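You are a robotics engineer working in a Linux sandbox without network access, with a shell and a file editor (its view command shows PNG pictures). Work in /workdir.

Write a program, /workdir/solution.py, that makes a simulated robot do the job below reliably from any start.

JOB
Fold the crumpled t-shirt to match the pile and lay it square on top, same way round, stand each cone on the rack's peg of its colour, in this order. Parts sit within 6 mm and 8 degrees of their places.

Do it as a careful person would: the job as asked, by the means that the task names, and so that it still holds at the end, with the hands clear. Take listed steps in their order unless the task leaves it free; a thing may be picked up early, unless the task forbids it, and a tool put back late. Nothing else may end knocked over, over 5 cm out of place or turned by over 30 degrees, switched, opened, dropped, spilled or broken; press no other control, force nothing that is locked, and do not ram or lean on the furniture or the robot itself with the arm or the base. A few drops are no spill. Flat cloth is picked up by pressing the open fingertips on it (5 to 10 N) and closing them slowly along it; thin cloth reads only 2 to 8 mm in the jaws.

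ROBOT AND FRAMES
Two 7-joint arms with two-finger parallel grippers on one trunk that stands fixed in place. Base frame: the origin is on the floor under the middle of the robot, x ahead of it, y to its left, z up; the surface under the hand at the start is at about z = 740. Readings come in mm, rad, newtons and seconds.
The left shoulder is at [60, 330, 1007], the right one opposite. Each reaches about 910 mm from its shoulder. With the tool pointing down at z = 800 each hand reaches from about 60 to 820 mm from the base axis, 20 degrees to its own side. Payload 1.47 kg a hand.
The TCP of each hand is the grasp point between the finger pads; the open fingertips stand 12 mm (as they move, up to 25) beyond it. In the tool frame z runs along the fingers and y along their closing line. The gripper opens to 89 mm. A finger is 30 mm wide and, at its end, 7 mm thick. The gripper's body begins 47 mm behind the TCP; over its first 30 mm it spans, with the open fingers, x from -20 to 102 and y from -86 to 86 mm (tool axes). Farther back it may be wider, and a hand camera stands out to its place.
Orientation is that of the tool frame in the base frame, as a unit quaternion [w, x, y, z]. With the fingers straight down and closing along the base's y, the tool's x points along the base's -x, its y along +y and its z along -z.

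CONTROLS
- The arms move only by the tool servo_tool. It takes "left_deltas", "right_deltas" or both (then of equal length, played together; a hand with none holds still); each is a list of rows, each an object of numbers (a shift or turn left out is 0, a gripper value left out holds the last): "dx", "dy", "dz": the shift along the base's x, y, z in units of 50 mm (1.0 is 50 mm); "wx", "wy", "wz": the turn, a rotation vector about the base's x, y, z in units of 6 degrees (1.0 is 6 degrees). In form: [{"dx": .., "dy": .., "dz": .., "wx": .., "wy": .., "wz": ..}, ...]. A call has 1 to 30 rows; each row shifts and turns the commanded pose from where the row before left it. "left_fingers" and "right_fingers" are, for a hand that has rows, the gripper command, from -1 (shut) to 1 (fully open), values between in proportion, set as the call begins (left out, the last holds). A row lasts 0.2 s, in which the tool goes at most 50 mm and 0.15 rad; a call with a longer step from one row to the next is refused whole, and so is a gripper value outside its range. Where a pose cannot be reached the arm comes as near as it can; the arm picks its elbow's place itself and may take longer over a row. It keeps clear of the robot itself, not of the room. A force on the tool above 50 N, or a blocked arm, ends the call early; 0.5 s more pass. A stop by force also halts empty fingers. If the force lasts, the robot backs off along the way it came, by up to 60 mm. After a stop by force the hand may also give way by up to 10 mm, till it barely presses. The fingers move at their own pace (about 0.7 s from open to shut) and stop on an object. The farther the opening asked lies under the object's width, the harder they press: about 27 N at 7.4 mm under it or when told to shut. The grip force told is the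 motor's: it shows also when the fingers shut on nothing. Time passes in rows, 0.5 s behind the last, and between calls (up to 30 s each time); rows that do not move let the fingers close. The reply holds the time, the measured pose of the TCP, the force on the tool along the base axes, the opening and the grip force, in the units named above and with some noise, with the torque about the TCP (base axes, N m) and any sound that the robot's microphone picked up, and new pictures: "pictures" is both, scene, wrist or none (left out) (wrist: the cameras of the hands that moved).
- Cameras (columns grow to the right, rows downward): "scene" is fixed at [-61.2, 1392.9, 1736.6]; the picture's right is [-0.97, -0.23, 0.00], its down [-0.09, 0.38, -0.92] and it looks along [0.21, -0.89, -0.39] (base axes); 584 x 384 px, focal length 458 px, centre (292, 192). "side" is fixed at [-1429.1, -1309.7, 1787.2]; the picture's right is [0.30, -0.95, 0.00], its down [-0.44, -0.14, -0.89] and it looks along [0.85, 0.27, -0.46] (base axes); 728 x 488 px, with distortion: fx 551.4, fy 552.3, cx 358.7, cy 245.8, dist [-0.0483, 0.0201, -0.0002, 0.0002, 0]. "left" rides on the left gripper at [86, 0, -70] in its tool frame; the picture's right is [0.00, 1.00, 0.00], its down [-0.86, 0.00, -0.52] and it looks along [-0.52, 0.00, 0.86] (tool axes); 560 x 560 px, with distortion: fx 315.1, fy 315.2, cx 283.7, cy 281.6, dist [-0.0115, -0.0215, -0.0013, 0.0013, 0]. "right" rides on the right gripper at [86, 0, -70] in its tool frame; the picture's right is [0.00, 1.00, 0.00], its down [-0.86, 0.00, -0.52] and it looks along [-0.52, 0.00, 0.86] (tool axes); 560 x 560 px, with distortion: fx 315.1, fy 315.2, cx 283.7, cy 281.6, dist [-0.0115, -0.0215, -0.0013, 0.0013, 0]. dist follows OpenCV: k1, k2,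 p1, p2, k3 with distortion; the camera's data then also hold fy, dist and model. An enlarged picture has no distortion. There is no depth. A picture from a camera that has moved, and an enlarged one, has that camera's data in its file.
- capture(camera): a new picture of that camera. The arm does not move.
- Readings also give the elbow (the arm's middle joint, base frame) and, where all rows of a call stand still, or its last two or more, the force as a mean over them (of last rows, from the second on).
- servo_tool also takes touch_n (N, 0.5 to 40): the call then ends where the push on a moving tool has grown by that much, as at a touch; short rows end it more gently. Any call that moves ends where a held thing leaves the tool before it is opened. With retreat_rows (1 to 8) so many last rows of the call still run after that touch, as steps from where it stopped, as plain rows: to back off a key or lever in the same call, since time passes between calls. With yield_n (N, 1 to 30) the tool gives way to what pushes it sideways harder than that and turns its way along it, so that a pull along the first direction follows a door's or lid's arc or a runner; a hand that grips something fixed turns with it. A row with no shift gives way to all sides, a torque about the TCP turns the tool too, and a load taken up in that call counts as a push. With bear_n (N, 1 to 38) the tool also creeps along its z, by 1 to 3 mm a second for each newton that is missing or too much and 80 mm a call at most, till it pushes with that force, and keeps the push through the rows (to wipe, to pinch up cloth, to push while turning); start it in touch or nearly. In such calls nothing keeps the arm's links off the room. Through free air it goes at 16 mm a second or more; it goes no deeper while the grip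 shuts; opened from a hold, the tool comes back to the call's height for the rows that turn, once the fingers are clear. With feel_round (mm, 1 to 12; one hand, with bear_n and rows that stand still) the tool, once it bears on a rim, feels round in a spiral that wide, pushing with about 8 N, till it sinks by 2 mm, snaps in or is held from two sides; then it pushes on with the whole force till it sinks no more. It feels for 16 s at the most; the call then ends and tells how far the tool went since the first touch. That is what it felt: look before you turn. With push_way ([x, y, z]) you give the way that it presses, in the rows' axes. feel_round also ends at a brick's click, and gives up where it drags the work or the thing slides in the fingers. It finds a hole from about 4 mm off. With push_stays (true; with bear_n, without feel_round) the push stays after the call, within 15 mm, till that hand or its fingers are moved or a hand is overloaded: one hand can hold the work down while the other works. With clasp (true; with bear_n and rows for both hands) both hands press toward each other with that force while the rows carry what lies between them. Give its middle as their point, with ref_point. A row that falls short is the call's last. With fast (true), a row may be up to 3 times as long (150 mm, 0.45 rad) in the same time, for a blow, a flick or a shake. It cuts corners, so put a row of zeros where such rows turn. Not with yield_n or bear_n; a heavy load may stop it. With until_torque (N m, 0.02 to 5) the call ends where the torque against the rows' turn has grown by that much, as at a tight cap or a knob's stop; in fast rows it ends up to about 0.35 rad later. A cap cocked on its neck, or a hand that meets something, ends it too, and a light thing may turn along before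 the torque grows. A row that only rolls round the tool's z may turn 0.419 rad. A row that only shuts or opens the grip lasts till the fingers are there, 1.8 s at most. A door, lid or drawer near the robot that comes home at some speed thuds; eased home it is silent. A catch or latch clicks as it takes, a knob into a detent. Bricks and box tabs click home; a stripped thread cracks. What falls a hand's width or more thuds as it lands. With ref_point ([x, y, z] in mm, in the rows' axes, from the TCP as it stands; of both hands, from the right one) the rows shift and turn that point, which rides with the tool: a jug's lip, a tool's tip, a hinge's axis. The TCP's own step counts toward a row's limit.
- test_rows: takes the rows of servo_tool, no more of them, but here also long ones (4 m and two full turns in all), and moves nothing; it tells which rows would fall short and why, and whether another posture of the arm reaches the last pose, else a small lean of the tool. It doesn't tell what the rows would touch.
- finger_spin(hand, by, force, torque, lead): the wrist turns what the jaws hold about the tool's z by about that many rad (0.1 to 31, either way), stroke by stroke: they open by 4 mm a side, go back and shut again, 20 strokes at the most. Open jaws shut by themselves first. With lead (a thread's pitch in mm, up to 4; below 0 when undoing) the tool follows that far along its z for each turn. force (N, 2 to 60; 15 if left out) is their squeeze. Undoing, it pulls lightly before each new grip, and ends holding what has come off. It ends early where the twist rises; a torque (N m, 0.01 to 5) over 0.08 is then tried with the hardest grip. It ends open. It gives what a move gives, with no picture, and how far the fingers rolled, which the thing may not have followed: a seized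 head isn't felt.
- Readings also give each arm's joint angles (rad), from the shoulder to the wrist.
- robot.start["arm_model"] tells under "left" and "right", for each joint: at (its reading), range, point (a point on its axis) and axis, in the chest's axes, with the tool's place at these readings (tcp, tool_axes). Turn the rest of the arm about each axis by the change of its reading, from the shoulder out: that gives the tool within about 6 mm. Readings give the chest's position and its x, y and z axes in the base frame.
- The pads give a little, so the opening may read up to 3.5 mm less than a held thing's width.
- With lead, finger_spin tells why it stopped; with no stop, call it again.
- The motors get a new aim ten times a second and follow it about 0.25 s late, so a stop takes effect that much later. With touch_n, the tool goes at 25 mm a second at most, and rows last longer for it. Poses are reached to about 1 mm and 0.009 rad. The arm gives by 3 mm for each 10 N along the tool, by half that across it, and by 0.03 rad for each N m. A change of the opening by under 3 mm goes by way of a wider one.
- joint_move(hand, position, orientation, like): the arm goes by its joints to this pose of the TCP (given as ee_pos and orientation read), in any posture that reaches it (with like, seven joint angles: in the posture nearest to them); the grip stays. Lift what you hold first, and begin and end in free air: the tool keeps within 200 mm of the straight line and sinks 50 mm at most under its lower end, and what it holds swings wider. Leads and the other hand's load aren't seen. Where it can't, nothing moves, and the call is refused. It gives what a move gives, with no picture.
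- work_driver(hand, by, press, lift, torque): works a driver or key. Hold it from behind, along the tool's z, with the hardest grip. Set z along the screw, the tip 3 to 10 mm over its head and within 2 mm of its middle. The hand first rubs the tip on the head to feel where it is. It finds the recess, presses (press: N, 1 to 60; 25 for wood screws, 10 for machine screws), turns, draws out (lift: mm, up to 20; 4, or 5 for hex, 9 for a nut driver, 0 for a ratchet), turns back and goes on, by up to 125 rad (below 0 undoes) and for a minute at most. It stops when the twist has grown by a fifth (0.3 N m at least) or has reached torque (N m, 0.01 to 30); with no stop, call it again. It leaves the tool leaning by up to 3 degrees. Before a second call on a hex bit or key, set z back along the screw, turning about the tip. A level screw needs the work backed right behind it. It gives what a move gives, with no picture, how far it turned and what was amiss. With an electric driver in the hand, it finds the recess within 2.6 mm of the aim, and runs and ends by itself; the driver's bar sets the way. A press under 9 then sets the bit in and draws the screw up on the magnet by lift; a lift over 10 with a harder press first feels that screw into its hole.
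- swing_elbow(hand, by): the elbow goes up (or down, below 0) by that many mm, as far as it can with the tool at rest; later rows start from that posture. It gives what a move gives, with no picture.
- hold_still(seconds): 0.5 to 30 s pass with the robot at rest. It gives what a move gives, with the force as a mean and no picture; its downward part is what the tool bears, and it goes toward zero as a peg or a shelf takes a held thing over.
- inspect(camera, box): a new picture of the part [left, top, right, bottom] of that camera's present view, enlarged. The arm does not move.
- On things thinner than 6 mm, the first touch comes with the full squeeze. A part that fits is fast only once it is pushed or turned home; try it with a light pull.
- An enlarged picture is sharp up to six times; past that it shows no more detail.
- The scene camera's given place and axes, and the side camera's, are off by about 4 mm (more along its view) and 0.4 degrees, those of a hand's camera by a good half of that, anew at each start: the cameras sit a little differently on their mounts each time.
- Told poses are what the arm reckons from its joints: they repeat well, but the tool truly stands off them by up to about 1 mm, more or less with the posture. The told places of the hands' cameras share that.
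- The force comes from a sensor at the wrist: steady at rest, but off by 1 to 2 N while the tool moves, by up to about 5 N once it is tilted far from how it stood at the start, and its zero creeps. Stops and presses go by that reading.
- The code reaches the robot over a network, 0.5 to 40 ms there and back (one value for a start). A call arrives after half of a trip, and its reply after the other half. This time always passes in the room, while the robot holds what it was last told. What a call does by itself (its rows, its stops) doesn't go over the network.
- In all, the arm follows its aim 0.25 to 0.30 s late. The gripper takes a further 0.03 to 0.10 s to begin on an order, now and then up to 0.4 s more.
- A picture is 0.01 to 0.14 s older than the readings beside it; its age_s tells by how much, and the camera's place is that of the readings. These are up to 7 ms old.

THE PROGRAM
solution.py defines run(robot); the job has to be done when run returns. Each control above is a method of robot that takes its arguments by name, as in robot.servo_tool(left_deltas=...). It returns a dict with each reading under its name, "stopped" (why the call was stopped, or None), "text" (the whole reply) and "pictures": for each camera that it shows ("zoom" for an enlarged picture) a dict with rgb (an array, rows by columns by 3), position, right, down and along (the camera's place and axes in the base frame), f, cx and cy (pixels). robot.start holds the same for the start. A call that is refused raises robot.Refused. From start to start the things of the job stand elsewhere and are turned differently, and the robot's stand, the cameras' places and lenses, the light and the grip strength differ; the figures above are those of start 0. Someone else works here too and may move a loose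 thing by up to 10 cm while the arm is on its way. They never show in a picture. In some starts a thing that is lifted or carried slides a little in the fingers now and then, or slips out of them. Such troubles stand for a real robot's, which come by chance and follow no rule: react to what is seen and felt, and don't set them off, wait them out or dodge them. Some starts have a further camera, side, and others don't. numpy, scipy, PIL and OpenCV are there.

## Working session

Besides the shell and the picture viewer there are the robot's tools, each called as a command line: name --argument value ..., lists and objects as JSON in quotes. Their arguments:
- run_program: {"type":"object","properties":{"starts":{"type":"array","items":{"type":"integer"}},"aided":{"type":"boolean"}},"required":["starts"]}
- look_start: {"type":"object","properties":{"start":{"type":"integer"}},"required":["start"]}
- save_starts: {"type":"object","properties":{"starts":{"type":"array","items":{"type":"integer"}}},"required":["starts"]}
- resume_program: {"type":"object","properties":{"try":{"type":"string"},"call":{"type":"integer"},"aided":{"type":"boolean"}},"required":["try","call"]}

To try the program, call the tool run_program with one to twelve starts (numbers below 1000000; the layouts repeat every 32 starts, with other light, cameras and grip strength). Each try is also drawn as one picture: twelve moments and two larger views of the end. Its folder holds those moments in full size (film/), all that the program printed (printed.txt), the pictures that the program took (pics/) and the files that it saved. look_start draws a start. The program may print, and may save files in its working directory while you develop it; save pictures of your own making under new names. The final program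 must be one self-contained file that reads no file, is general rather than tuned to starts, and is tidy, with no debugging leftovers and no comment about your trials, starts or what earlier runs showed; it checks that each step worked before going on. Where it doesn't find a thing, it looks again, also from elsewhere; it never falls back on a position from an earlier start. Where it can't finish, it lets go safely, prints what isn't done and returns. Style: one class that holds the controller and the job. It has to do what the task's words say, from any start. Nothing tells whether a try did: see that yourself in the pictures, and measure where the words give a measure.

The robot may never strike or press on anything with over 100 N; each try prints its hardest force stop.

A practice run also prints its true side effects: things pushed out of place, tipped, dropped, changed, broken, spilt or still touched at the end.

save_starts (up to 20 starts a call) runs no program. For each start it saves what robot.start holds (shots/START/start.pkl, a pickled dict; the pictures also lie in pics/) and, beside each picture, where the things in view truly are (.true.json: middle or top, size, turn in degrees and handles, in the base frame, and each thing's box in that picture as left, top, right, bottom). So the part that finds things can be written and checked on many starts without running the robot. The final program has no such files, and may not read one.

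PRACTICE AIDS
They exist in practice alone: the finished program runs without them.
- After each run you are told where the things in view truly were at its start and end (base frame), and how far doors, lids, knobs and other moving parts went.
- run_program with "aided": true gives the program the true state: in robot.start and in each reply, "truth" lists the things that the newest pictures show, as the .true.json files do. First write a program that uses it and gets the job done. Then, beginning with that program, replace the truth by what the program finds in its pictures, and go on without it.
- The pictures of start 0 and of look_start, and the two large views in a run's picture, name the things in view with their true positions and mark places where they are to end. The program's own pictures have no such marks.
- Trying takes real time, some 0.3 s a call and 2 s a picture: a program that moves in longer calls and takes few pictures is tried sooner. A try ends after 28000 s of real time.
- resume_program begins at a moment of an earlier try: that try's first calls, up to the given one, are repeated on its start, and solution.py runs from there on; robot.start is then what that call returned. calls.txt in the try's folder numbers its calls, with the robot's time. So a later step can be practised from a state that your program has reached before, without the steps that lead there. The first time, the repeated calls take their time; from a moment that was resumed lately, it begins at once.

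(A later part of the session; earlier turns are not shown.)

View /workdir/dev/v.jpg

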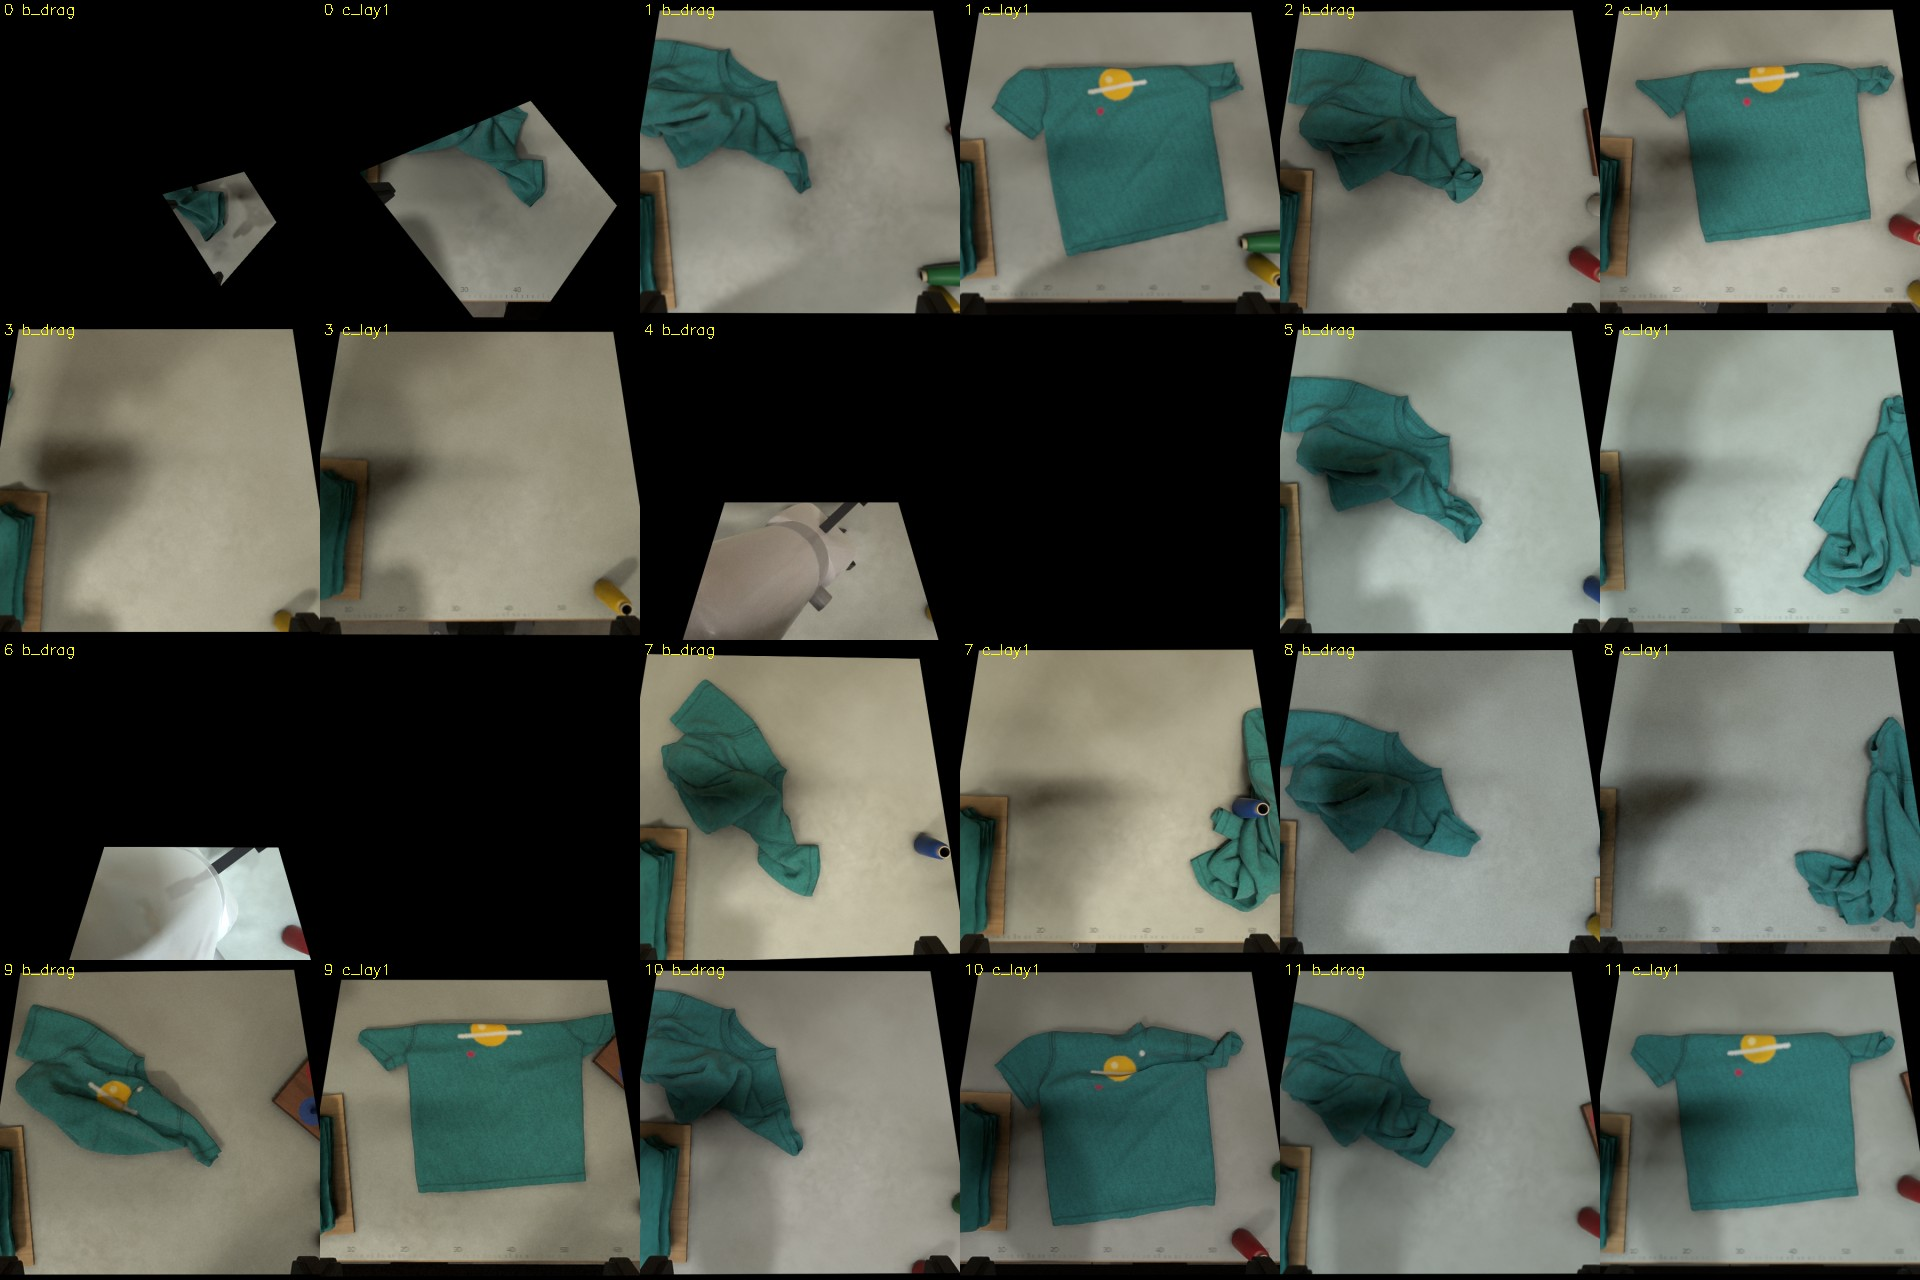

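```bash
cd /workdir; cat build.sh; cat src/10_base.py src/20_cam.py src/30_cloth_vision.py; cat exp/dbg.py exp/common.py; cat exp/e4.py
```

```text
#!/bin/bash
# usage: build.sh exp/tail.py   (development build)  |  build.sh final
cd /workdir
if [ "$1" = final ]; then cat src/*.py > solution.py; else cat src/[0-8]*.py exp/dbg.py "$@" > solution.py; fi
python3 -m py_compile solution.py && echo built; date
import math

import cv2
import numpy as np
from scipy import ndimage, optimize
from scipy.spatial.transform import Rotation

HANDS = ("left", "right")
SIDE = {"left": 1.0, "right": -1.0}
SHOULDER = {"left": np.array([60.0, 330.0, 1007.0]), "right": np.array([60.0, -330.0, 1007.0])}
TOOL_DOWN = np.diag([-1.0, 1.0, -1.0])
FULL_OPEN = 89.0
TABLE = 740.0


def unit(v):
    v = np.asarray(v, float)
    return v / max(np.linalg.norm(v), 1e-9)


def heading(angle):
    return np.array([math.cos(angle), math.sin(angle)])


def bearing(v):
    return math.atan2(v[1], v[0])


def wrap(angle):
    return (angle + math.pi) % (2 * math.pi) - math.pi


def tip_length(opening):
    """How far the fingertips stand beyond the TCP at this opening."""
    return math.sqrt(55.0 ** 2 - (opening / 2 - 9.0) ** 2) - 30.0


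def tool_axes(pose):
    """A pose is x, y, z, the yaw of the tool and the lean of its fingers toward x and y."""
    lean = Rotation.from_rotvec([pose[5], -pose[4], 0.0])
    return (lean * Rotation.from_rotvec([0.0, 0.0, pose[3]])).as_matrix() @ TOOL_DOWN


def tip_pose(point, yaw, lean=(0.0, 0.0), opening=0.0):
    """The pose that puts the middle between the fingertips at a point."""
    pose = np.array([*point, yaw, *lean], float)
    pose[:3] -= tool_axes(pose)[:, 2] * tip_length(opening)
    return pose


def shifted(pose, dx=0.0, dy=0.0, dz=0.0):
    return pose + np.array([dx, dy, dz, 0.0, 0.0, 0.0])


class Job:
    def __init__(self, robot):
        self.robot = robot
        self.state = dict(robot.start)

    # ---- motion ----

    def call(self, control, **arguments):
        reply = getattr(self.robot, control)(**arguments)
        self.state.update(reply)
        return reply

    def axes(self, hand):
        w, x, y, z = self.state[hand + "_orientation"]
        return Rotation.from_quat([x, y, z, w]).as_matrix()

    def opening(self, hand):
        return float(self.state[hand + "_gripper_width"])

    def pose(self, hand):
        axes = self.axes(hand)
        along = axes[:, 2]
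        lean = unit(along[:2]) * math.atan2(np.linalg.norm(along[:2]), -along[2])
        upright = Rotation.from_rotvec([lean[1], -lean[0], 0.0]).as_matrix().T @ axes
        yaw = bearing(-upright[:, 0])
        position = np.array(self.state[hand + "_ee_pos"], float)
        expected = bearing(position - SHOULDER[hand]) + SIDE[hand] * (self.state[hand + "_joint angles"][6] + math.pi)
        return np.array([*position, expected + wrap(yaw - expected), *lean])

    def tip(self, hand):
        return self.pose(hand)[:3] + self.axes(hand)[:, 2] * tip_length(self.opening(hand))

    def rows(self, paths, speed, turn=0.13):
        """Rows that take each hand through its poses, all hands passing their n-th poses together."""
        last = {hand: self.pose(hand) for hand in paths}
        rows = {hand: [] for hand in paths}
        for leg in zip(*paths.values()):
            count = 1
            for hand, goal in zip(paths, leg):
                change = goal - last[hand]
                angle = abs(change[3]) + np.linalg.norm(change[4:])
                count = max(count, math.ceil(np.linalg.norm(change[:3]) / (0.2 * speed)), math.ceil(angle / turn))
            for hand, goal in zip(paths, leg):
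                poses = np.linspace(last[hand], goal, count + 1)
                for a, b in zip(poses, poses[1:]):
                    spin = Rotation.from_matrix(tool_axes(b) @ tool_axes(a).T).as_rotvec(degrees=True) / 6.0
                    values = [*(b[:3] - a[:3]) / 50.0, *spin]
                    rows[hand].append(dict(zip(("dx", "dy", "dz", "wx", "wy", "wz"), map(float, values))))
                last[hand] = np.array(goal, float)
        return rows

    def move(self, paths, speed=240.0, fingers=None, rest=0, pictures="none", **options):
        paths = {hand: np.atleast_2d(path) for hand, path in paths.items()}
        rows = self.rows(paths, speed, 0.4 if options.get("fast") else 0.14)
        rows = {hand: own + [{"dx": 0.0}] * rest for hand, own in rows.items()}
        count = len(next(iter(rows.values())))
        for first in range(0, count, 30):
            arguments = {hand + "_deltas": own[first:first + 30] for hand, own in rows.items()}
            for hand, opening in (fingers or {}).items():
                arguments[hand + "_fingers"] = float(np.clip(2 * opening / FULL_OPEN - 1, -1, 1))
            reply = self.call("servo_tool", pictures=pictures if first + 30 >= count else "none", **arguments, **options)
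            if reply["stopped"]:
                break
        return reply

    def grip(self, fingers, rows=1, **options):
        arguments = {hand + "_deltas": [{"dx": 0.0}] * rows for hand in fingers}
        for hand, opening in fingers.items():
            arguments[hand + "_fingers"] = float(np.clip(2 * opening / FULL_OPEN - 1, -1, 1))
        return self.call("servo_tool", **arguments, **options)

    # ---- cameras ----

    @staticmethod
    def project(picture, points):
        """The pixels at which a picture shows points of the base frame."""
        ray = np.asarray(points, float) - picture["position"]
        depth = np.maximum(ray @ picture["along"], 1e-3)
        x, y = ray @ picture["right"] / depth, ray @ picture["down"] / depth
        if "dist" in picture:
            k1, k2, p1, p2, k3 = picture["dist"]
            r2 = np.minimum(x * x + y * y, 2.2)
            gain = 1 + r2 * (k1 + r2 * (k2 + r2 * k3))
            x, y = (x * gain + 2 * p1 * x * y + p2 * (r2 + 2 * x * x),
                    y * gain + 2 * p2 * x * y + p1 * (r2 + 2 * y * y))
        return np.stack([picture["cx"] + picture["f"] * x - 0.5,
                         picture["cy"] + picture.get("fy", picture["f"]) * y - 0.5], -1)

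    @staticmethod
    def rays(picture, pixels):
        """The directions in the base frame in which pixels look."""
        pixels = np.asarray(pixels, float)
        flat = pixels.reshape(-1, 1, 2) + 0.5
        lens = np.array([[picture["f"], 0, picture["cx"]], [0, picture.get("fy", picture["f"]), picture["cy"]], [0, 0, 1]])
        xy = cv2.undistortPoints(flat, lens, np.asarray(picture.get("dist", np.zeros(5)), float)).reshape(pixels.shape)
        rays = xy[..., :1] * picture["right"] + xy[..., 1:] * picture["down"] + picture["along"]
        return rays / np.linalg.norm(rays, axis=-1, keepdims=True)

    def on_plane(self, picture, pixels, z):
        rays = self.rays(picture, pixels)
        return picture["position"] + rays * ((z - picture["position"][2]) / rays[..., 2:])

    def top_view(self, picture, centre, half, z, step=1.0):
        """The picture laid on a level plane, rows running along x and columns along y."""
        offsets = np.arange(-half, half, step)
        x, y = np.meshgrid(centre[0] + offsets, centre[1] + offsets, indexing="ij")
        pixels = self.project(picture, np.dstack([x, y, np.full_like(x, z)])).astype(np.float32)
        return cv2.remap(picture["rgb"], pixels[..., 0], pixels[..., 1], cv2.INTER_LINEAR)

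    # ---- seeing cloth ----

    @staticmethod
    def teal(rgb):
        red, green, blue = cv2.split(cv2.GaussianBlur(rgb.astype(np.float32), (0, 0), 0.9))
        cool = (green + blue) / 2
        return ((cool - red) / (cool + red + 10) > 0.17) & (abs(green - blue) < 0.3 * cool + 3)

    @staticmethod
    def corners(outline, reach=11, least=0.6):
        """The indices at which an outline, one point a millimetre and anticlockwise, turns sharply outward."""
        before = outline - np.roll(outline, reach, 0)
        after = np.roll(outline, -reach, 0) - outline
        turn = np.arctan2(before[:, 0] * after[:, 1] - before[:, 1] * after[:, 0], (before * after).sum(1))
        turn = ndimage.gaussian_filter1d(turn, 1.0, mode="wrap")
        return np.flatnonzero((turn > least) & (turn == ndimage.maximum_filter1d(turn, 2 * reach + 1, mode="wrap")))

    @staticmethod
    def outline(mask, origin):
        """The outline of a top view's mask in the base frame, one point a millimetre and anticlockwise."""
        contours = cv2.findContours(mask.astype(np.uint8), cv2.RETR_EXTERNAL, cv2.CHAIN_APPROX_NONE)[0]
        points = max(contours, key=cv2.contourArea)[:, 0, ::-1].astype(np.float32)
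        if cv2.contourArea(points, True) < 0:
            points = points[::-1]
        points = ndimage.gaussian_filter1d(points.astype(float), 1.0, axis=0, mode="wrap")
        points = np.vstack([points, points[:1]])
        run = np.r_[0, np.cumsum(np.linalg.norm(np.diff(points, axis=0), axis=1))]
        marks = np.arange(0, run[-1])
        return np.stack([np.interp(marks, run, points[:, k]) for k in (0, 1)], 1) + origin


import time as _time
_T0 = _time.time()
_LOG = open('log.txt', 'w')
def log(*a):
    print(*a, file=_LOG, flush=True)
_call = Job.call
def _dbg_call(self, control, **a):
    t = _time.time()
    r = _call(self, control, **a)
    self.ncall = getattr(self, 'ncall', 0) + 1
    if control != 'test_rows':
        n = max([len(v) for k, v in a.items() if k.endswith('deltas')] + [0])
        s = '#%d %s n%d t%.1f real%.1f' % (self.ncall, control[:5], n, self.state['time'], _time.time() - t)
        for h in HANDS:
            if h + '_deltas' in a or a.get('hand') == h:
                p = self.pose(h)
                s += ' | %s %s y%.0f l%.0f,%.0f w%.1f F%s' % (h[0].upper(), np.round(p[:3], 1).tolist(), *np.degrees(p[3:]), self.opening(h), np.round(self.state[h + '_ft_force'], 1).tolist())
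        extra = [l for l in r['text'].split('\n') if not l.startswith(('time', 'left_', 'right_', 'chest', 'left joints', 'right joints')) and 'it has an f' not in l]
        log(s, 'STOP ' + str(r['stopped'])[:90] if r['stopped'] else '', [e[:130] for e in extra if not e.startswith(('stop', 'taken'))] or '')
    return r
Job.call = _dbg_call
def truth(j, name='teal t-shirt'):
    for t in j.state.get('truth', []):
        if t['name'] == name:
            return t
import pickle
def near_yaw(j, hand, yaw, p, period=math.pi):
    mid = bearing(np.array(p[:2]) - SHOULDER[hand][:2]) + SIDE[hand] * math.pi
    return mid + (yaw - mid + period / 2) % period - period / 2

def lean_for(hand, p):
    v = np.array(p[:2]) - SHOULDER[hand][:2]
    return unit(v) * float(np.clip((np.linalg.norm(v) - 685) / 200, 0, 0.9))

def pinch(j, spots, w=30, bear=False, extra=None, z=2, high=900):
    P = {h: tip_pose([*p, TABLE + z], near_yaw(j, h, a + math.pi / 2, p), lean_for(h, p) + (extra[h] if extra else 0), w) for h, (p, a) in spots.items()}
    for h in P:
        A = tool_axes(P[h]); P[h][2] += abs(A[2, 0]) * 12 + abs(A[2, 1]) * (w / 2 + 5)
    j.move({h: [np.r_[P[h][:2], high, P[h][3:]], P[h]] for h in P}, fingers={h: w for h in P})
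    j.grip({h: w for h in P}, rows=2, bear_n=7)
    if bear:
        j.grip({h: 0 for h in P}, rows=1, bear_n=7)
    else:
        j.grip({h: 0 for h in P}, rows=1)

def park(j, hand, yc):
    return [380, yc + SIDE[hand] * 380, 1050, SIDE[hand] * math.pi, 0, 0]

def look(j, x, y, name, z=743):
    hand = 'left' if y > -60 else 'right'
    other = 'right' if hand == 'left' else 'left'
    up = {h: shifted(j.pose(h), dz=max(0, 860 - j.pose(h)[2])) for h in HANDS}
    j.move({hand: [up[hand], [x - 64, y, 1190, SIDE[hand] * math.pi, 0.27, 0]], other: [up[other], park(j, other, y)]}, fingers={hand: 89})
    pic = j.call('inspect', camera=hand, box=[105, 0, 455, 350])['pictures']['zoom']
    top = j.top_view(pic, (x, y), 300, z)
    cv2.imwrite(name + '.png', top[::-1, ::-1, ::-1])
    t = truth(j)
    log(name, (x, y), t and {k: t[k] for k in ('centre', 'own_corners', 'neck', 'lies_open', 'top_z')})
    org = np.array([x - 300, y - 300])
    lab, n = ndimage.label(j.teal(top))
    sizes = [(lab == k).sum() / (1 + (np.linalg.norm(np.array(ndimage.center_of_mass(lab == k)) + org - t['centre'][:2]) / 50) ** 2) if (lab == k).sum() > 3000 else 0 for k in range(1, n + 1)]
    o = j.outline(lab == 1 + np.argmax(sizes), org)
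    return t, o, j.corners(o)

def nearest(o, cs, p):
    return min(cs, key=lambda k: np.linalg.norm(o[k] - p[:2]))

def edges(o, k, n=35):
    return unit(o[(k - n) % len(o)] - o[k]), unit(o[(k + n) % len(o)] - o[k])

def corridor(j):
    T = j.state['truth']
    pile = [t for t in T if t['name'] == 'folded teal t-shirt'][0]
    right = max([t['centre'][1] + 25 for t in T if 'cone' in t['name']] + [t['centre'][1] + 90 for t in T if 'rack' in t['name']])
    tb = truth(j, 'thread board')
    return (pile['centre'][1] - 115 + right) / 2, tb['centre'][0] - 150, max([t for t in T if t['name'] == 'folded teal t-shirt'], key=lambda t: t['centre'][2])
def run(robot):
    j = Job(robot)
    t = truth(j)
    yc, edge, pile = corridor(j)
    var = {755: 0, 686: 1, 720: 2, 767: 3, 712: 4, 800: 5, 745: 6, 737: 7, 753: 8, 648: 9, 696: 10, 663: 11}[int(t['centre'][0])]
    log('variant', var, yc, edge)
    lift = [15, 90, 160, 240, 15, 90, 160, 240, 160, 240, 120, 200][var]
    low_corner = var in (4, 5)
    sweep = [0, 0, 0, 0, 0, 0, 90, 90, 0, 0, 90, 90][var]
    twist = [0, 0, 0, 0, 0, 0, 0, 0, 1.3, -1.3, 1.3, -1.3][var]
    w = 30 if var % 2 else 22
    t, o, cs = look(j, min(t['centre'][0], 660), t['centre'][1] - 40, 'a_heap')
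    k = nearest(o, cs, np.array(t['own_corners'][2]) + unit(np.array(t['own_corners'][2]) - t['centre']) * 19)
    back, cuff = edges(o, k)
    inward = np.array([-cuff[1], cuff[0]])
    p = o[k] + cuff * (60 if low_corner else 12) + inward * (w / 2 - 3)
    pinch(j, {'left': (p, bearing(inward))}, w=w, high=940)
    P = j.pose('left')
    px, py = pile['centre'][:2]
    via = np.array([max(px + 250, p[0] - 100), py - 260])
    goal = np.array([edge + 200, yc - 110])
    d = unit(goal - via); side = np.array([-d[1], d[0]])
    y1 = P[3] + wrap(bearing(-d) - bearing(inward)) + twist
    pre = goal - d * lift * 0.7 - side * sweep
    def at(q, h, yaw): return tip_pose([*q, TABLE + h], yaw, lean_for('left', q))
    j.move({'left': [shifted(P, dz=15), at(via, lift, (P[3] + y1) / 2), at(pre, lift, y1), at(goal, 6, y1)]})
    j.grip({'left': w})
    t, o, cs = look(j, edge + 360, yc, 'b_drag')
    spots = {}
    for h, i in (('right', 2), ('left', 3)):
        q = np.array(t['own_corners'][i]); k = nearest(o, cs, q + unit(q - t['centre']) * 12)
        inward = unit(np.array(t['neck'][:2]) - o[k])
        inward = unit(inward + unit(sum(edges(o, k, 20))))
        spots[h] = (o[k] + inward * (w / 2 + 3), bearing(inward))
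    log(spots)
    j.move({'left': [520, yc + 250, 1000, math.pi, 0, 0], 'right': [400, yc - 200, 1000, -math.pi, 0, 0]})
    pinch(j, spots, w=w)
    def both(x, z, span, lean=0.0, inw=0.3):
        out = {}
        for h in HANDS:
            p = [x, yc + SIDE[h] * span / 2, z]
            out[h] = tip_pose(p, SIDE[h] * math.pi, lean_for(h, p) + (lean, -SIDE[h] * inw))
        return out
    def go(w, **k):
        return j.move({h: [q[h] for q in w] for h in HANDS}, **k)
    span = 420
    go([{h: shifted(j.pose(h), dz=150) for h in HANDS}, both(edge + 200, 1110, 400), both(edge + 80, 1110, span)], rest=2)
    for _ in range(5):
        span += 15
        go([both(edge + 80, 1110, span)], rest=2)
        if j.state['right_ft_force'][1] - j.state['left_ft_force'][1] > 3.0:
            break
    log('span', span)
    j.call('capture', camera='scene')
    go([both(edge + 60, 1050, span), both(edge + 420, 790, span, 0.2), both(edge + 450, 750, span, 0.2)])
    j.grip({h: 30 for h in HANDS})
    look(j, edge + 300, yc, 'c_lay1')
```

```bash
cd /workdir; ls runs | tail -30; for s in 0 3 4 6; do echo == $s; head -c 2500 runs/008_start$s/log.txt; done
```

```text
002_start1
004_start0
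005_start0
006_start0
006_start13
007_start0
007_start1
007_start2
007_start4
007_start8
007_start9
008_start0
008_start1
008_start10
008_start11
008_start2
008_start3
008_start4
008_start5
008_start6
008_start7
008_start8
008_start9
== 0
variant 0 68.5 218.0
#1 servo n26 t5.9 real6.2 | L [595.7, 424.2, 1189.7] y180 l16,-0 w88.8 F[0.1, -0.3, 0.0] | R [381.1, 45.8, 1049.3] y-180 l-0,0 w88.8 F[0.4, -0.4, -0.6]  
#2 inspe n0 t5.9 real1.8  
a_heap (660, 425.0) {'centre': [755.0, 465.0, 772.0], 'own_corners': [[677.0, 475.0, 741.0], [749.0, 470.0, 741.0], [786.0, 359.0, 741.0], [715.0, 550.0, 741.0]], 'neck': [834.0, 428.0, 745.0], 'lies_open': 0.21, 'top_z': 851.0}
#3 servo n11 t8.7 real12.2 | L [786.8, 352.1, 770.9] y209 l13,0 w22.4 F[-1.3, -1.1, -1.8]  
#4 servo n2 t9.6 real16.9 | L [787.1, 352.1, 770.8] y209 l13,0 w22.4 F[-1.2, -0.1, 4.8]  
#5 servo n1 t10.7 real21.9 | L [786.9, 352.6, 769.2] y209 l13,0 w2.0 F[-0.5, 0.4, 3.4]  
#6 servo n17 t16.1 real98.5 | L [445.8, -26.1, 777.6] y123 l0,0 w2.0 F[0.0, 0.1, 0.1]  ['left hand out of reach, approached as far as the arm can: row 16 (row 16: the arm would meet the other arm; short by 22.0 mm and 0']
#7 servo n1 t17.0 real8.9 | L [445.8, -26.1, 777.6] y123 l0,0 w22.0 F[0.0, 0.2, -0.1]  
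#8 servo n12 t18.7 real10.9 | L [446.2, -25.5, 803.5] y123 l-0,0 w88.8 F[0.2, 0.0, 0.0] | R [381.0, 45.8, 1049.4] y-180 l-0,0 w88.8 F[0.4, -0.1, -0.3]  ['left hand out of reach, approached as far as the arm can: row 1 (row 1: the arm would meet the other arm; short by 15.0 mm and 0.0']
#9 inspe n0 t18.7 real1.5  
b_drag (578.0, 68.5) {'centre': [605.0, 123.0, 755.0], 'own_corners': [[647.0, 274.0, 742.0], [628.0, 171.0, 742.0], [445.0, -27.0, 741.0], [793.0, 232.0, 742.0]], 'neck': [645.0, 21.0, 742.0], 'lies_open': 0.41, 'top_z': 800.0}
{'right': (array([440.18212887, -18.35413671]), -0.004858949409392369), 'left': (array([520.07567456,  51.15095356]), -0.9710187281074179)}
#10 servo n9 t19.5 real1.0 | L [446.9, -21.3, 806.5] y124 l-0,0 w88.8 F[0.0, 0.1, -0.2] | R [381.0, 45.8, 1049.4] y-180 l-0,0 w88.8 F[0.3, -0.3, -0.1]  ['left hand out of reach, approached as far as the arm can: row 1 (row 1: the arm would meet the other arm; short by 39.0 mm and 0.1', 'right hand out of reach, approached as far as the arm can: row 1 (row 1: the arm would meet the other arm; short by 21.0 mm and 0.']
#11 servo n15 t20.2 real1.1 | L [447.3, -20.6, 804.5] y124 l-0,0 w25.6 F[-3.0, 1.3, 0.1] | R [374.2, 54.6, 1052.3] y-179 l-0,0 w32.0 F[-12.0, 13.2, 4.4] STOP stopped in row 1 (left hand): the arm was blocked (arm near the other arm); the commanded  ['left hand out of reach, approached as far as the arm can: row 1 (row 1: the arm would meet the other arm; short by 7.0 mm and 0.07',== 3
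variant 3 6.0 267.0
#1 servo n26 t5.8 real5.9 | L [596.8, 337.2, 1189.0] y180 l15,0 w88.7 F[-0.1, -0.4, 0.1] | R [379.1, -44.2, 1049.5] y-180 l0,-0 w88.7 F[-0.2, 0.4, 0.4]  
#2 inspe n0 t5.8 real1.7  
a_heap (660, 337.0) {'centre': [767.0, 377.0, 772.0], 'own_corners': [[693.0, 348.0, 741.0], [759.0, 378.0, 741.0], [844.0, 299.0, 741.0], [691.0, 433.0, 741.0]], 'neck': [854.0, 382.0, 745.0], 'lies_open': 0.21, 'top_z': 851.0}
#3 servo n14 t9.4 real15.7 | L [841.3, 304.7, 775.4] y237 l32,-1 w29.4 F[0.1, 0.4, 0.9]  
#4 servo n2 t10.3 real24.9 | L [844.5, 304.9, 774.3] y237 l32,-1 w29.4 F[-1.1, 0.1, 4.1]  
#5 servo n1 t11.5 real31.1 | L [844.3, 304.3, 770.7] y237 l32,-1 w0.0 F[0.1, -0.1, 0.0]  
#6 servo n28 t18.5 real71.7 | L [553.2, -50.6, 913.4] y121 l-0,0 w0.0 F[0.2, -0.3, 0.5]  ['left hand out of reach, approached as far as the arm can: row 24 (row 24: the arm would meet the other arm; short by 10.0 mm and 0']
#7 servo n1 t19.7 real2.3 | L [553.7, -50.5, 913.3] y121 l-0,0 w30.1 F[0.0, -0.1, 0.0]  
#8 servo n11 t22.8 real4.3 | L [562.9, 5.7, 1189.7] y180 l16,0 w88.7 F[0.5, -0.4, -0.5] | R [380.2, -374.9, 1050.4] y-180 l0,0 w88.7 F[0.2, 0.0, -0.1]  
#9 inspe n0 t22.8 real1.2  
b_drag (627.0, 6.0) {'centre': [768.0, 376.0, 771.0], 'own_corners': [[693.0, 348.0, 741.0], [760.0, 377.0, 741.0], [855.0, 298.0, 741.0], [691.0, 433.0, 741.0]], 'neck': [854.0, 382.0, 745.0], 'lies_open': 0.21, 'top_z': 849.0}
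{'right': (array([580.77995729, 303.21142642]), 1.6212938638986212), 'left': (array([584.96050982, 290.0090979 ]), -0.9529911513529958)}
#10 servo n7 t25.6 real3.6 | L [520.0, 254.8, 1001.2] y180 l0,-0 w88.7 F[-0.1, -0.3, 0.2] | R [399.5, -194.4, 1000.0] y-180 l-0,-0 w88.7 F[-0.1, -0.2, 0.1]  
#11 servo n14 t28.9 real6.1 | L [598.1, 314.6, 826.4] y216 l-0,-6 w30.4 F[-2.1, 9.5, 6.9] | R [581.1, 269.7, 837.1] y-178 l26,34 w30.7 F[2.7, -5.7, -3.1] STOP stopped in row 14 (right hand): the force on the tool passed its limit at 50 N (the readin 
#12 servo n2 t29.9 real3.1 | L [599.4, 313.4, 825.2] y216 l-0,-5 w30.1 F[0.7, 7.8, 4.5] | R [582.5, 266.0, 834.8] y-178 l26,33 w30.4 F[-2.3, -9.4, -0.7]  
#13 servo n1 t31.0 real4.5 | L [598.9, 314.3, 825.0] y216 l-0,-5 w0.0 F[1.3, 8.2, 5.1] | R [581.9, 267.2, 834.4] y-178 l26,33 w0.0 F[-1.2, -7.4, -1.5]  
#14 servo n20 t36.3 real10.4 | L [344.5, 218.5, 1130.9] y180 l1,-17 w0.0 F[-0.1, -0.1, 0.1] | R [345.9, -206.1, 1135.5] y-180 l-0,16 w0.0 F[-0.2, 0.0, 0.3]  
#15 servo n3 t37.5 real3.0 | L [346.4, 230.2, 1133.2] y180 l-0,-== 4
variant 4 -232.0 228.0
#1 servo n26 t5.8 real5.5 | L [597.1, 121.7, 1190.4] y180 l15,0 w88.7 F[-0.1, 0.4, -0.1] | R [379.0, -257.8, 1048.6] y-180 l0,-0 w88.7 F[0.4, 0.1, 0.1]  
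#2 inspe n0 t5.8 real1.8  
a_heap (660, 121.0) {'centre': [712.0, 161.0, 772.0], 'own_corners': [[633.0, 172.0, 741.0], [706.0, 165.0, 741.0], [740.0, 54.0, 741.0], [673.0, 247.0, 741.0]], 'neck': [789.0, 122.0, 745.0], 'lies_open': 0.21, 'top_z': 851.0}
#3 servo n11 t8.9 real18.2 | L [777.1, 75.9, 774.1] y207 l23,-8 w21.7 F[1.0, 0.1, 2.1]  
#4 servo n2 t9.9 real28.5 | L [778.3, 75.3, 773.7] y207 l23,-8 w21.7 F[-0.7, 0.6, 5.0]  
#5 servo n1 t10.9 real25.4 | L [777.8, 75.3, 769.6] y207 l23,-8 w0.0 F[0.2, 0.4, 1.4]  
#6 servo n16 t15.1 real44.1 | L [483.8, -287.5, 777.5] y135 l14,-19 w0.0 F[0.8, 0.0, 0.1]  ['left hand out of reach, approached as far as the arm can: row 14 (row 14: the arm would meet the other arm; short by 21.0 mm and 0']
#7 servo n1 t16.9 real2.3 | L [483.8, -287.6, 777.5] y135 l14,-19 w22.0 F[0.7, -0.1, 0.0]  
#8 servo n13 t17.6 real2.6 | L [483.9, -287.5, 777.5] y135 l14,-19 w22.0 F[0.6, 0.0, 0.2] | R [378.7, -257.8, 1048.4] y-180 l0,-0 w88.7 F[0.0, 0.0, -0.1]  ['left hand out of reach, approached as far as the arm can: row 1 (row 1: the arm would meet the other arm; short by 41.0 mm and 0.0']
#9 inspe n0 t17.6 real1.2  
b_drag (588.0, -232.0) {'centre': [714.0, 159.0, 769.0], 'own_corners': [[633.0, 172.0, 741.0], [707.0, 163.0, 741.0], [740.0, 50.0, 741.0], [673.0, 247.0, 741.0]], 'neck': [792.0, 119.0, 745.0], 'lies_open': 0.21, 'top_z': 843.0}
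== 6
variant 6 -179.0 274.0
#1 servo n26 t5.9 real6.1 | L [595.2, 136.7, 1188.9] y180 l15,-0 w88.8 F[0.3, 0.0, -0.3] | R [378.4, -242.3, 1049.5] y-180 l0,-0 w88.8 F[0.2, 0.3, 0.0]  
#2 inspe n0 t5.9 real1.8  
a_heap (660, 137.0) {'centre': [745.0, 177.0, 772.0], 'own_corners': [[666.0, 184.0, 741.0], [739.0, 182.0, 741.0], [780.0, 72.0, 741.0], [702.0, 261.0, 741.0]], 'neck': [825.0, 143.0, 745.0], 'lies_open': 0.21, 'top_z': 851.0}
#3 servo n11 t8.8 real10.4 | L [773.6, 66.5, 773.1] y211 l23,-8 w21.6 F[0.1, -0.2, 0.3]  
#4 servo n2 t9.8 real17.0 | L [775.5, 65.5, 773.0] y211 l23,-8 w21.6 F[-0.6, 0.2, 3.7]  
#5 servo n1 t10.8 real31.0 | L [775.3, 65.7, 769.2] y211 l23,-8 w0.0 F[-0.1, 0.0, 0.3]  
#6 servo n22 t17.2 real61.2 | L [477.1, -256.1, 799.9] y127 l7,-11 w0.0 F[-0.1, 0.1, 0.1]  ['left hand out of reach, approached as far as the arm can: row 22 (row 22: the arm would meet the other arm; short by 42.0 mm and 0']
#7 servo n1 t18.2 real2.4 | L [477.2, -256.1, 800.0] y127 l7,-11 w22.1 F[-0.1, 0.3, 0.2]  
#8 servo n13 t19.0 real2.1 | L [477.2, -256.0, 825.1] y127 l8,-11 w22.1 F[0.2, 0.2, -0.1] | R [378.4, -242.3, 1049.8] y-180 l0,0 w88.8 F[-0.5, -0.3, 0.4]  ['left hand out of reach, approached as far as the arm can: row 1 (row 1: the arm would meet the other arm; short by 5.0 mm and 0.0 ']
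#9 inspe n0 t19.0 real1.4  
b_drag (634.0, -179.0) {'centre': [746.0, 177.0, 771.0], 'own_corners': [[666.0, 184.0, 741.0], [739.0, 181.0, 741.0], [783.0, 67.0, 741.0], [702.0, 261.0, 741.0]], 'neck': [825.0, 143.0, 745.0], 'lies_open': 0.21, 'top_z': 851.0}
```

```bash
cd /workdir; for r in runs/007_start* runs/008_start*; do echo == $r; grep -B1 -E "servo n1 " $r/log.txt | grep -v "^--" | grep -E "servo n[12] " | cut -c1-210 | sed -E 's/real[0-9.]+//; s/F\[[^]]*\]//g' | awk 'length>0' | head -4; done 2>/dev/null | cut -c1-150
```

```text
== runs/007_start0
== runs/007_start1
== runs/007_start2
== runs/007_start4
== runs/007_start8
== runs/007_start9
== runs/008_start0
#4 servo n2 t9.6  | L [787.1, 352.1, 770.8] y209 l13,0 w22.4   
#5 servo n1 t10.7  | L [786.9, 352.6, 769.2] y209 l13,0 w2.0   
#7 servo n1 t17.0  | L [445.8, -26.1, 777.6] y123 l0,0 w22.0   
#12 servo n2 t21.1  | L [448.9, -20.4, 801.0] y124 l-0,0 w21.6  | R [373.3, 51.7, 1047.2] y-179 l-0,0 w24.0   ['the left wrist leant on something, up 
== runs/008_start1
#4 servo n2 t9.6  | L [718.6, 401.6, 767.9] y209 l0,0 w30.0   
#5 servo n1 t10.8  | L [718.4, 402.5, 768.3] y209 l0,0 w3.1   
#7 servo n1 t15.1  | L [516.2, 126.1, 850.3] y149 l-0,0 w30.0   
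#12 servo n2 t24.8  | L [739.5, 373.3, 767.7] y147 l0,-0 w30.4  | R [490.6, 111.5, 768.9] y-221 l0,0 w30.0   
== runs/008_start10
#4 servo n2 t9.8  | L [773.4, 438.8, 770.8] y237 l11,2 w22.1   
#5 servo n1 t11.0  | L [772.8, 439.1, 768.9] y237 l11,2 w2.1   
#7 servo n1 t17.3  | L [502.2, 154.6, 882.3] y202 l-0,-0 w22.1   
#12 servo n2 t28.0  | L [758.0, 386.8, 769.1] y142 l5,1 w21.6  | R [485.9, 133.4, 769.4] y-220 l0,0 w22.1   
== runs/008_start11
#4 servo n2 t10.2  | L [746.1, 460.4, 767.8] y244 l4,1 w29.9   
#5 servo n1 t11.3  | L [746.3, 460.5, 767.0] y244 l4,1 w2.0   
#7 servo n2 t18.2  | L [488.4, 171.0, 960.2] y81 l0,0 w2.0   ['left hand out of reach, approached as far as the arm can: row 1 (row 1: the arm would m
#8 servo n1 t19.1  | L [488.5, 171.0, 960.2] y81 l0,0 w29.9   
== runs/008_start2
#4 servo n2 t9.8  | L [745.0, 205.6, 768.3] y205 l3,-0 w22.1   
#5 servo n1 t10.8  | L [745.5, 206.5, 767.5] y205 l4,-0 w2.4   
#7 servo n1 t15.0  | L [537.4, -70.8, 921.6] y135 l-0,0 w22.3   
#12 servo n2 t24.8  | L [770.1, 202.8, 770.3] y142 l12,-2 w21.6  | R [512.5, -87.2, 771.6] y-83 l0,-0 w22.1   
== runs/008_start3
#4 servo n2 t10.3  | L [844.5, 304.9, 774.3] y237 l32,-1 w29.4   
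#5 servo n1 t11.5  | L [844.3, 304.3, 770.7] y237 l32,-1 w0.0   
#7 servo n1 t19.7  | L [553.7, -50.5, 913.3] y121 l-0,0 w30.1   
#12 servo n2 t29.9  | L [599.4, 313.4, 825.2] y216 l-0,-5 w30.1  | R [582.5, 266.0, 834.8] y-178 l26,33 w30.4   
== runs/008_start4
#4 servo n2 t9.9  | L [778.3, 75.3, 773.7] y207 l23,-8 w21.7   
#5 servo n1 t10.9  | L [777.8, 75.3, 769.6] y207 l23,-8 w0.0   
#7 servo n1 t16.9  | L [483.8, -287.6, 777.5] y135 l14,-19 w22.0   
== runs/008_start5
#4 servo n2 t9.8  | L [845.3, 342.5, 773.5] y197 l32,1 w29.5   
#5 servo n1 t11.0  | L [844.9, 343.1, 771.2] y197 l32,1 w1.5   
#7 servo n1 t17.4  | L [550.5, 11.7, 852.9] y133 l1,-0 w29.5   
#12 servo n2 t28.4  | L [803.3, 322.8, 772.2] y145 l18,-0 w30.0  | R [557.3, -5.4, 768.2] y-210 l0,0 w30.4   
== runs/008_start6
#4 servo n2 t9.8  | L [775.5, 65.5, 773.0] y211 l23,-8 w21.6   
#5 servo n1 t10.8  | L [775.3, 65.7, 769.2] y211 l23,-8 w0.0   
#7 servo n1 t18.2  | L [477.2, -256.1, 800.0] y127 l7,-11 w22.1   
== runs/008_start7
#4 servo n2 t9.6  | L [758.5, 317.6, 768.1] y205 l4,0 w30.1   
#5 servo n1 t10.8  | L [758.9, 318.2, 767.4] y205 l5,0 w1.9   
#7 servo n1 t16.3  | L [494.7, 46.4, 973.5] y126 l-2,-2 w30.1   
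#12 servo n2 t29.0  | L [777.4, 175.3, 772.1] y107 l15,-3 w30.1  | R [415.6, -11.6, 767.2] y-67 l0,0 w30.1   
== runs/008_start8
#4 servo n2 t9.8  | L [810.6, 309.1, 772.8] y222 l21,-1 w21.6   
#5 servo n1 t11.0  | L [810.2, 309.1, 770.2] y222 l21,-1 w1.6   
#7 servo n1 t18.5  | L [566.9, -50.5, 923.7] y208 l0,-0 w21.6   
#12 servo n2 t29.0  | L [780.5, 239.8, 770.8] y145 l13,-2 w22.4  | R [561.4, -94.8, 767.2] y-207 l0,-0 w21.6   
== runs/008_start9
#4 servo n2 t9.9  | L [699.2, 85.7, 767.7] y221 l-0,0 w30.9   
#5 servo n1 t11.0  | L [700.1, 86.2, 767.6] y221 l-0,0 w2.3   
#7 servo n1 t17.4  | L [493.9, -195.1, 977.8] y62 l0,-2 w2.3   ['left hand out of reach, approached as far as the arm can: row 1 (row 1: the arm would
#8 servo n1 t19.5  | L [495.4, -195.9, 979.1] y62 l0,-3 w29.6   
```

```bash
cd /workdir; cat dev/grid.py; ls runs/008_start5; python3 dev/grid.py 008 250 b_drag c_lay1 >/dev/null; T=1 C=6 python3 dev/grid.py 008 250 b_drag c_lay1
```

```text
import sys,cv2,numpy as np,glob,os
# grid.py RUNPREFIX size name... : one row per start (T=1 env: one column per start)
runs=sorted(sum([glob.glob('/workdir/runs/'+p+'*') for p in sys.argv[1].split(',')],[]),key=lambda r:(r.split('/')[-1][:3],len(r),r)); size=int(sys.argv[2]); rows=[]
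for run in runs:
    ims=[]
    for n in sys.argv[3:]:
        fs=sorted(glob.glob(f'{run}/pics/{n}.png')+glob.glob(f'{run}/{n}.png')+glob.glob(f'{run}/{n}.jpg'))
        for f in fs or [None]:
            o=np.zeros((size,size,3),np.uint8)
            if f:
                im=cv2.imread(f); s=size/max(im.shape[:2]); im=cv2.resize(im,None,fx=s,fy=s,interpolation=cv2.INTER_AREA if s<1 else cv2.INTER_CUBIC)
                o[:im.shape[0],:im.shape[1]]=im[:size,:size]; cv2.putText(o,run.split('start')[-1]+' '+os.path.basename(f)[:-4],(3,14),0,0.5,(0,255,255),1)
            ims.append(o)
    rows.append(ims)
n=max(map(len,rows)); rows=[r+[np.zeros((size,size,3),np.uint8)]*(n-len(r)) for r in rows]
if os.environ.get('C'):
    c=int(os.environ['C']); f=sum(rows,[]); f+=[np.zeros((size,size,3),np.uint8)]*(-len(f)%c); rows=[f[i:i+c] for i in range(0,len(f),c)]
elif os.environ.get('T'): rows=list(zip(*rows))
out=np.vstack([np.hstack(r) for r in rows]); cv2.imwrite('/workdir/dev/v.jpg',out,[1,90]); print(out.shape)
a_heap.png
b_drag.png
c_lay1.png
calls.txt
film
film.png
log.txt
pics
printed.txt
solution.py
(1000, 1500, 3)
```

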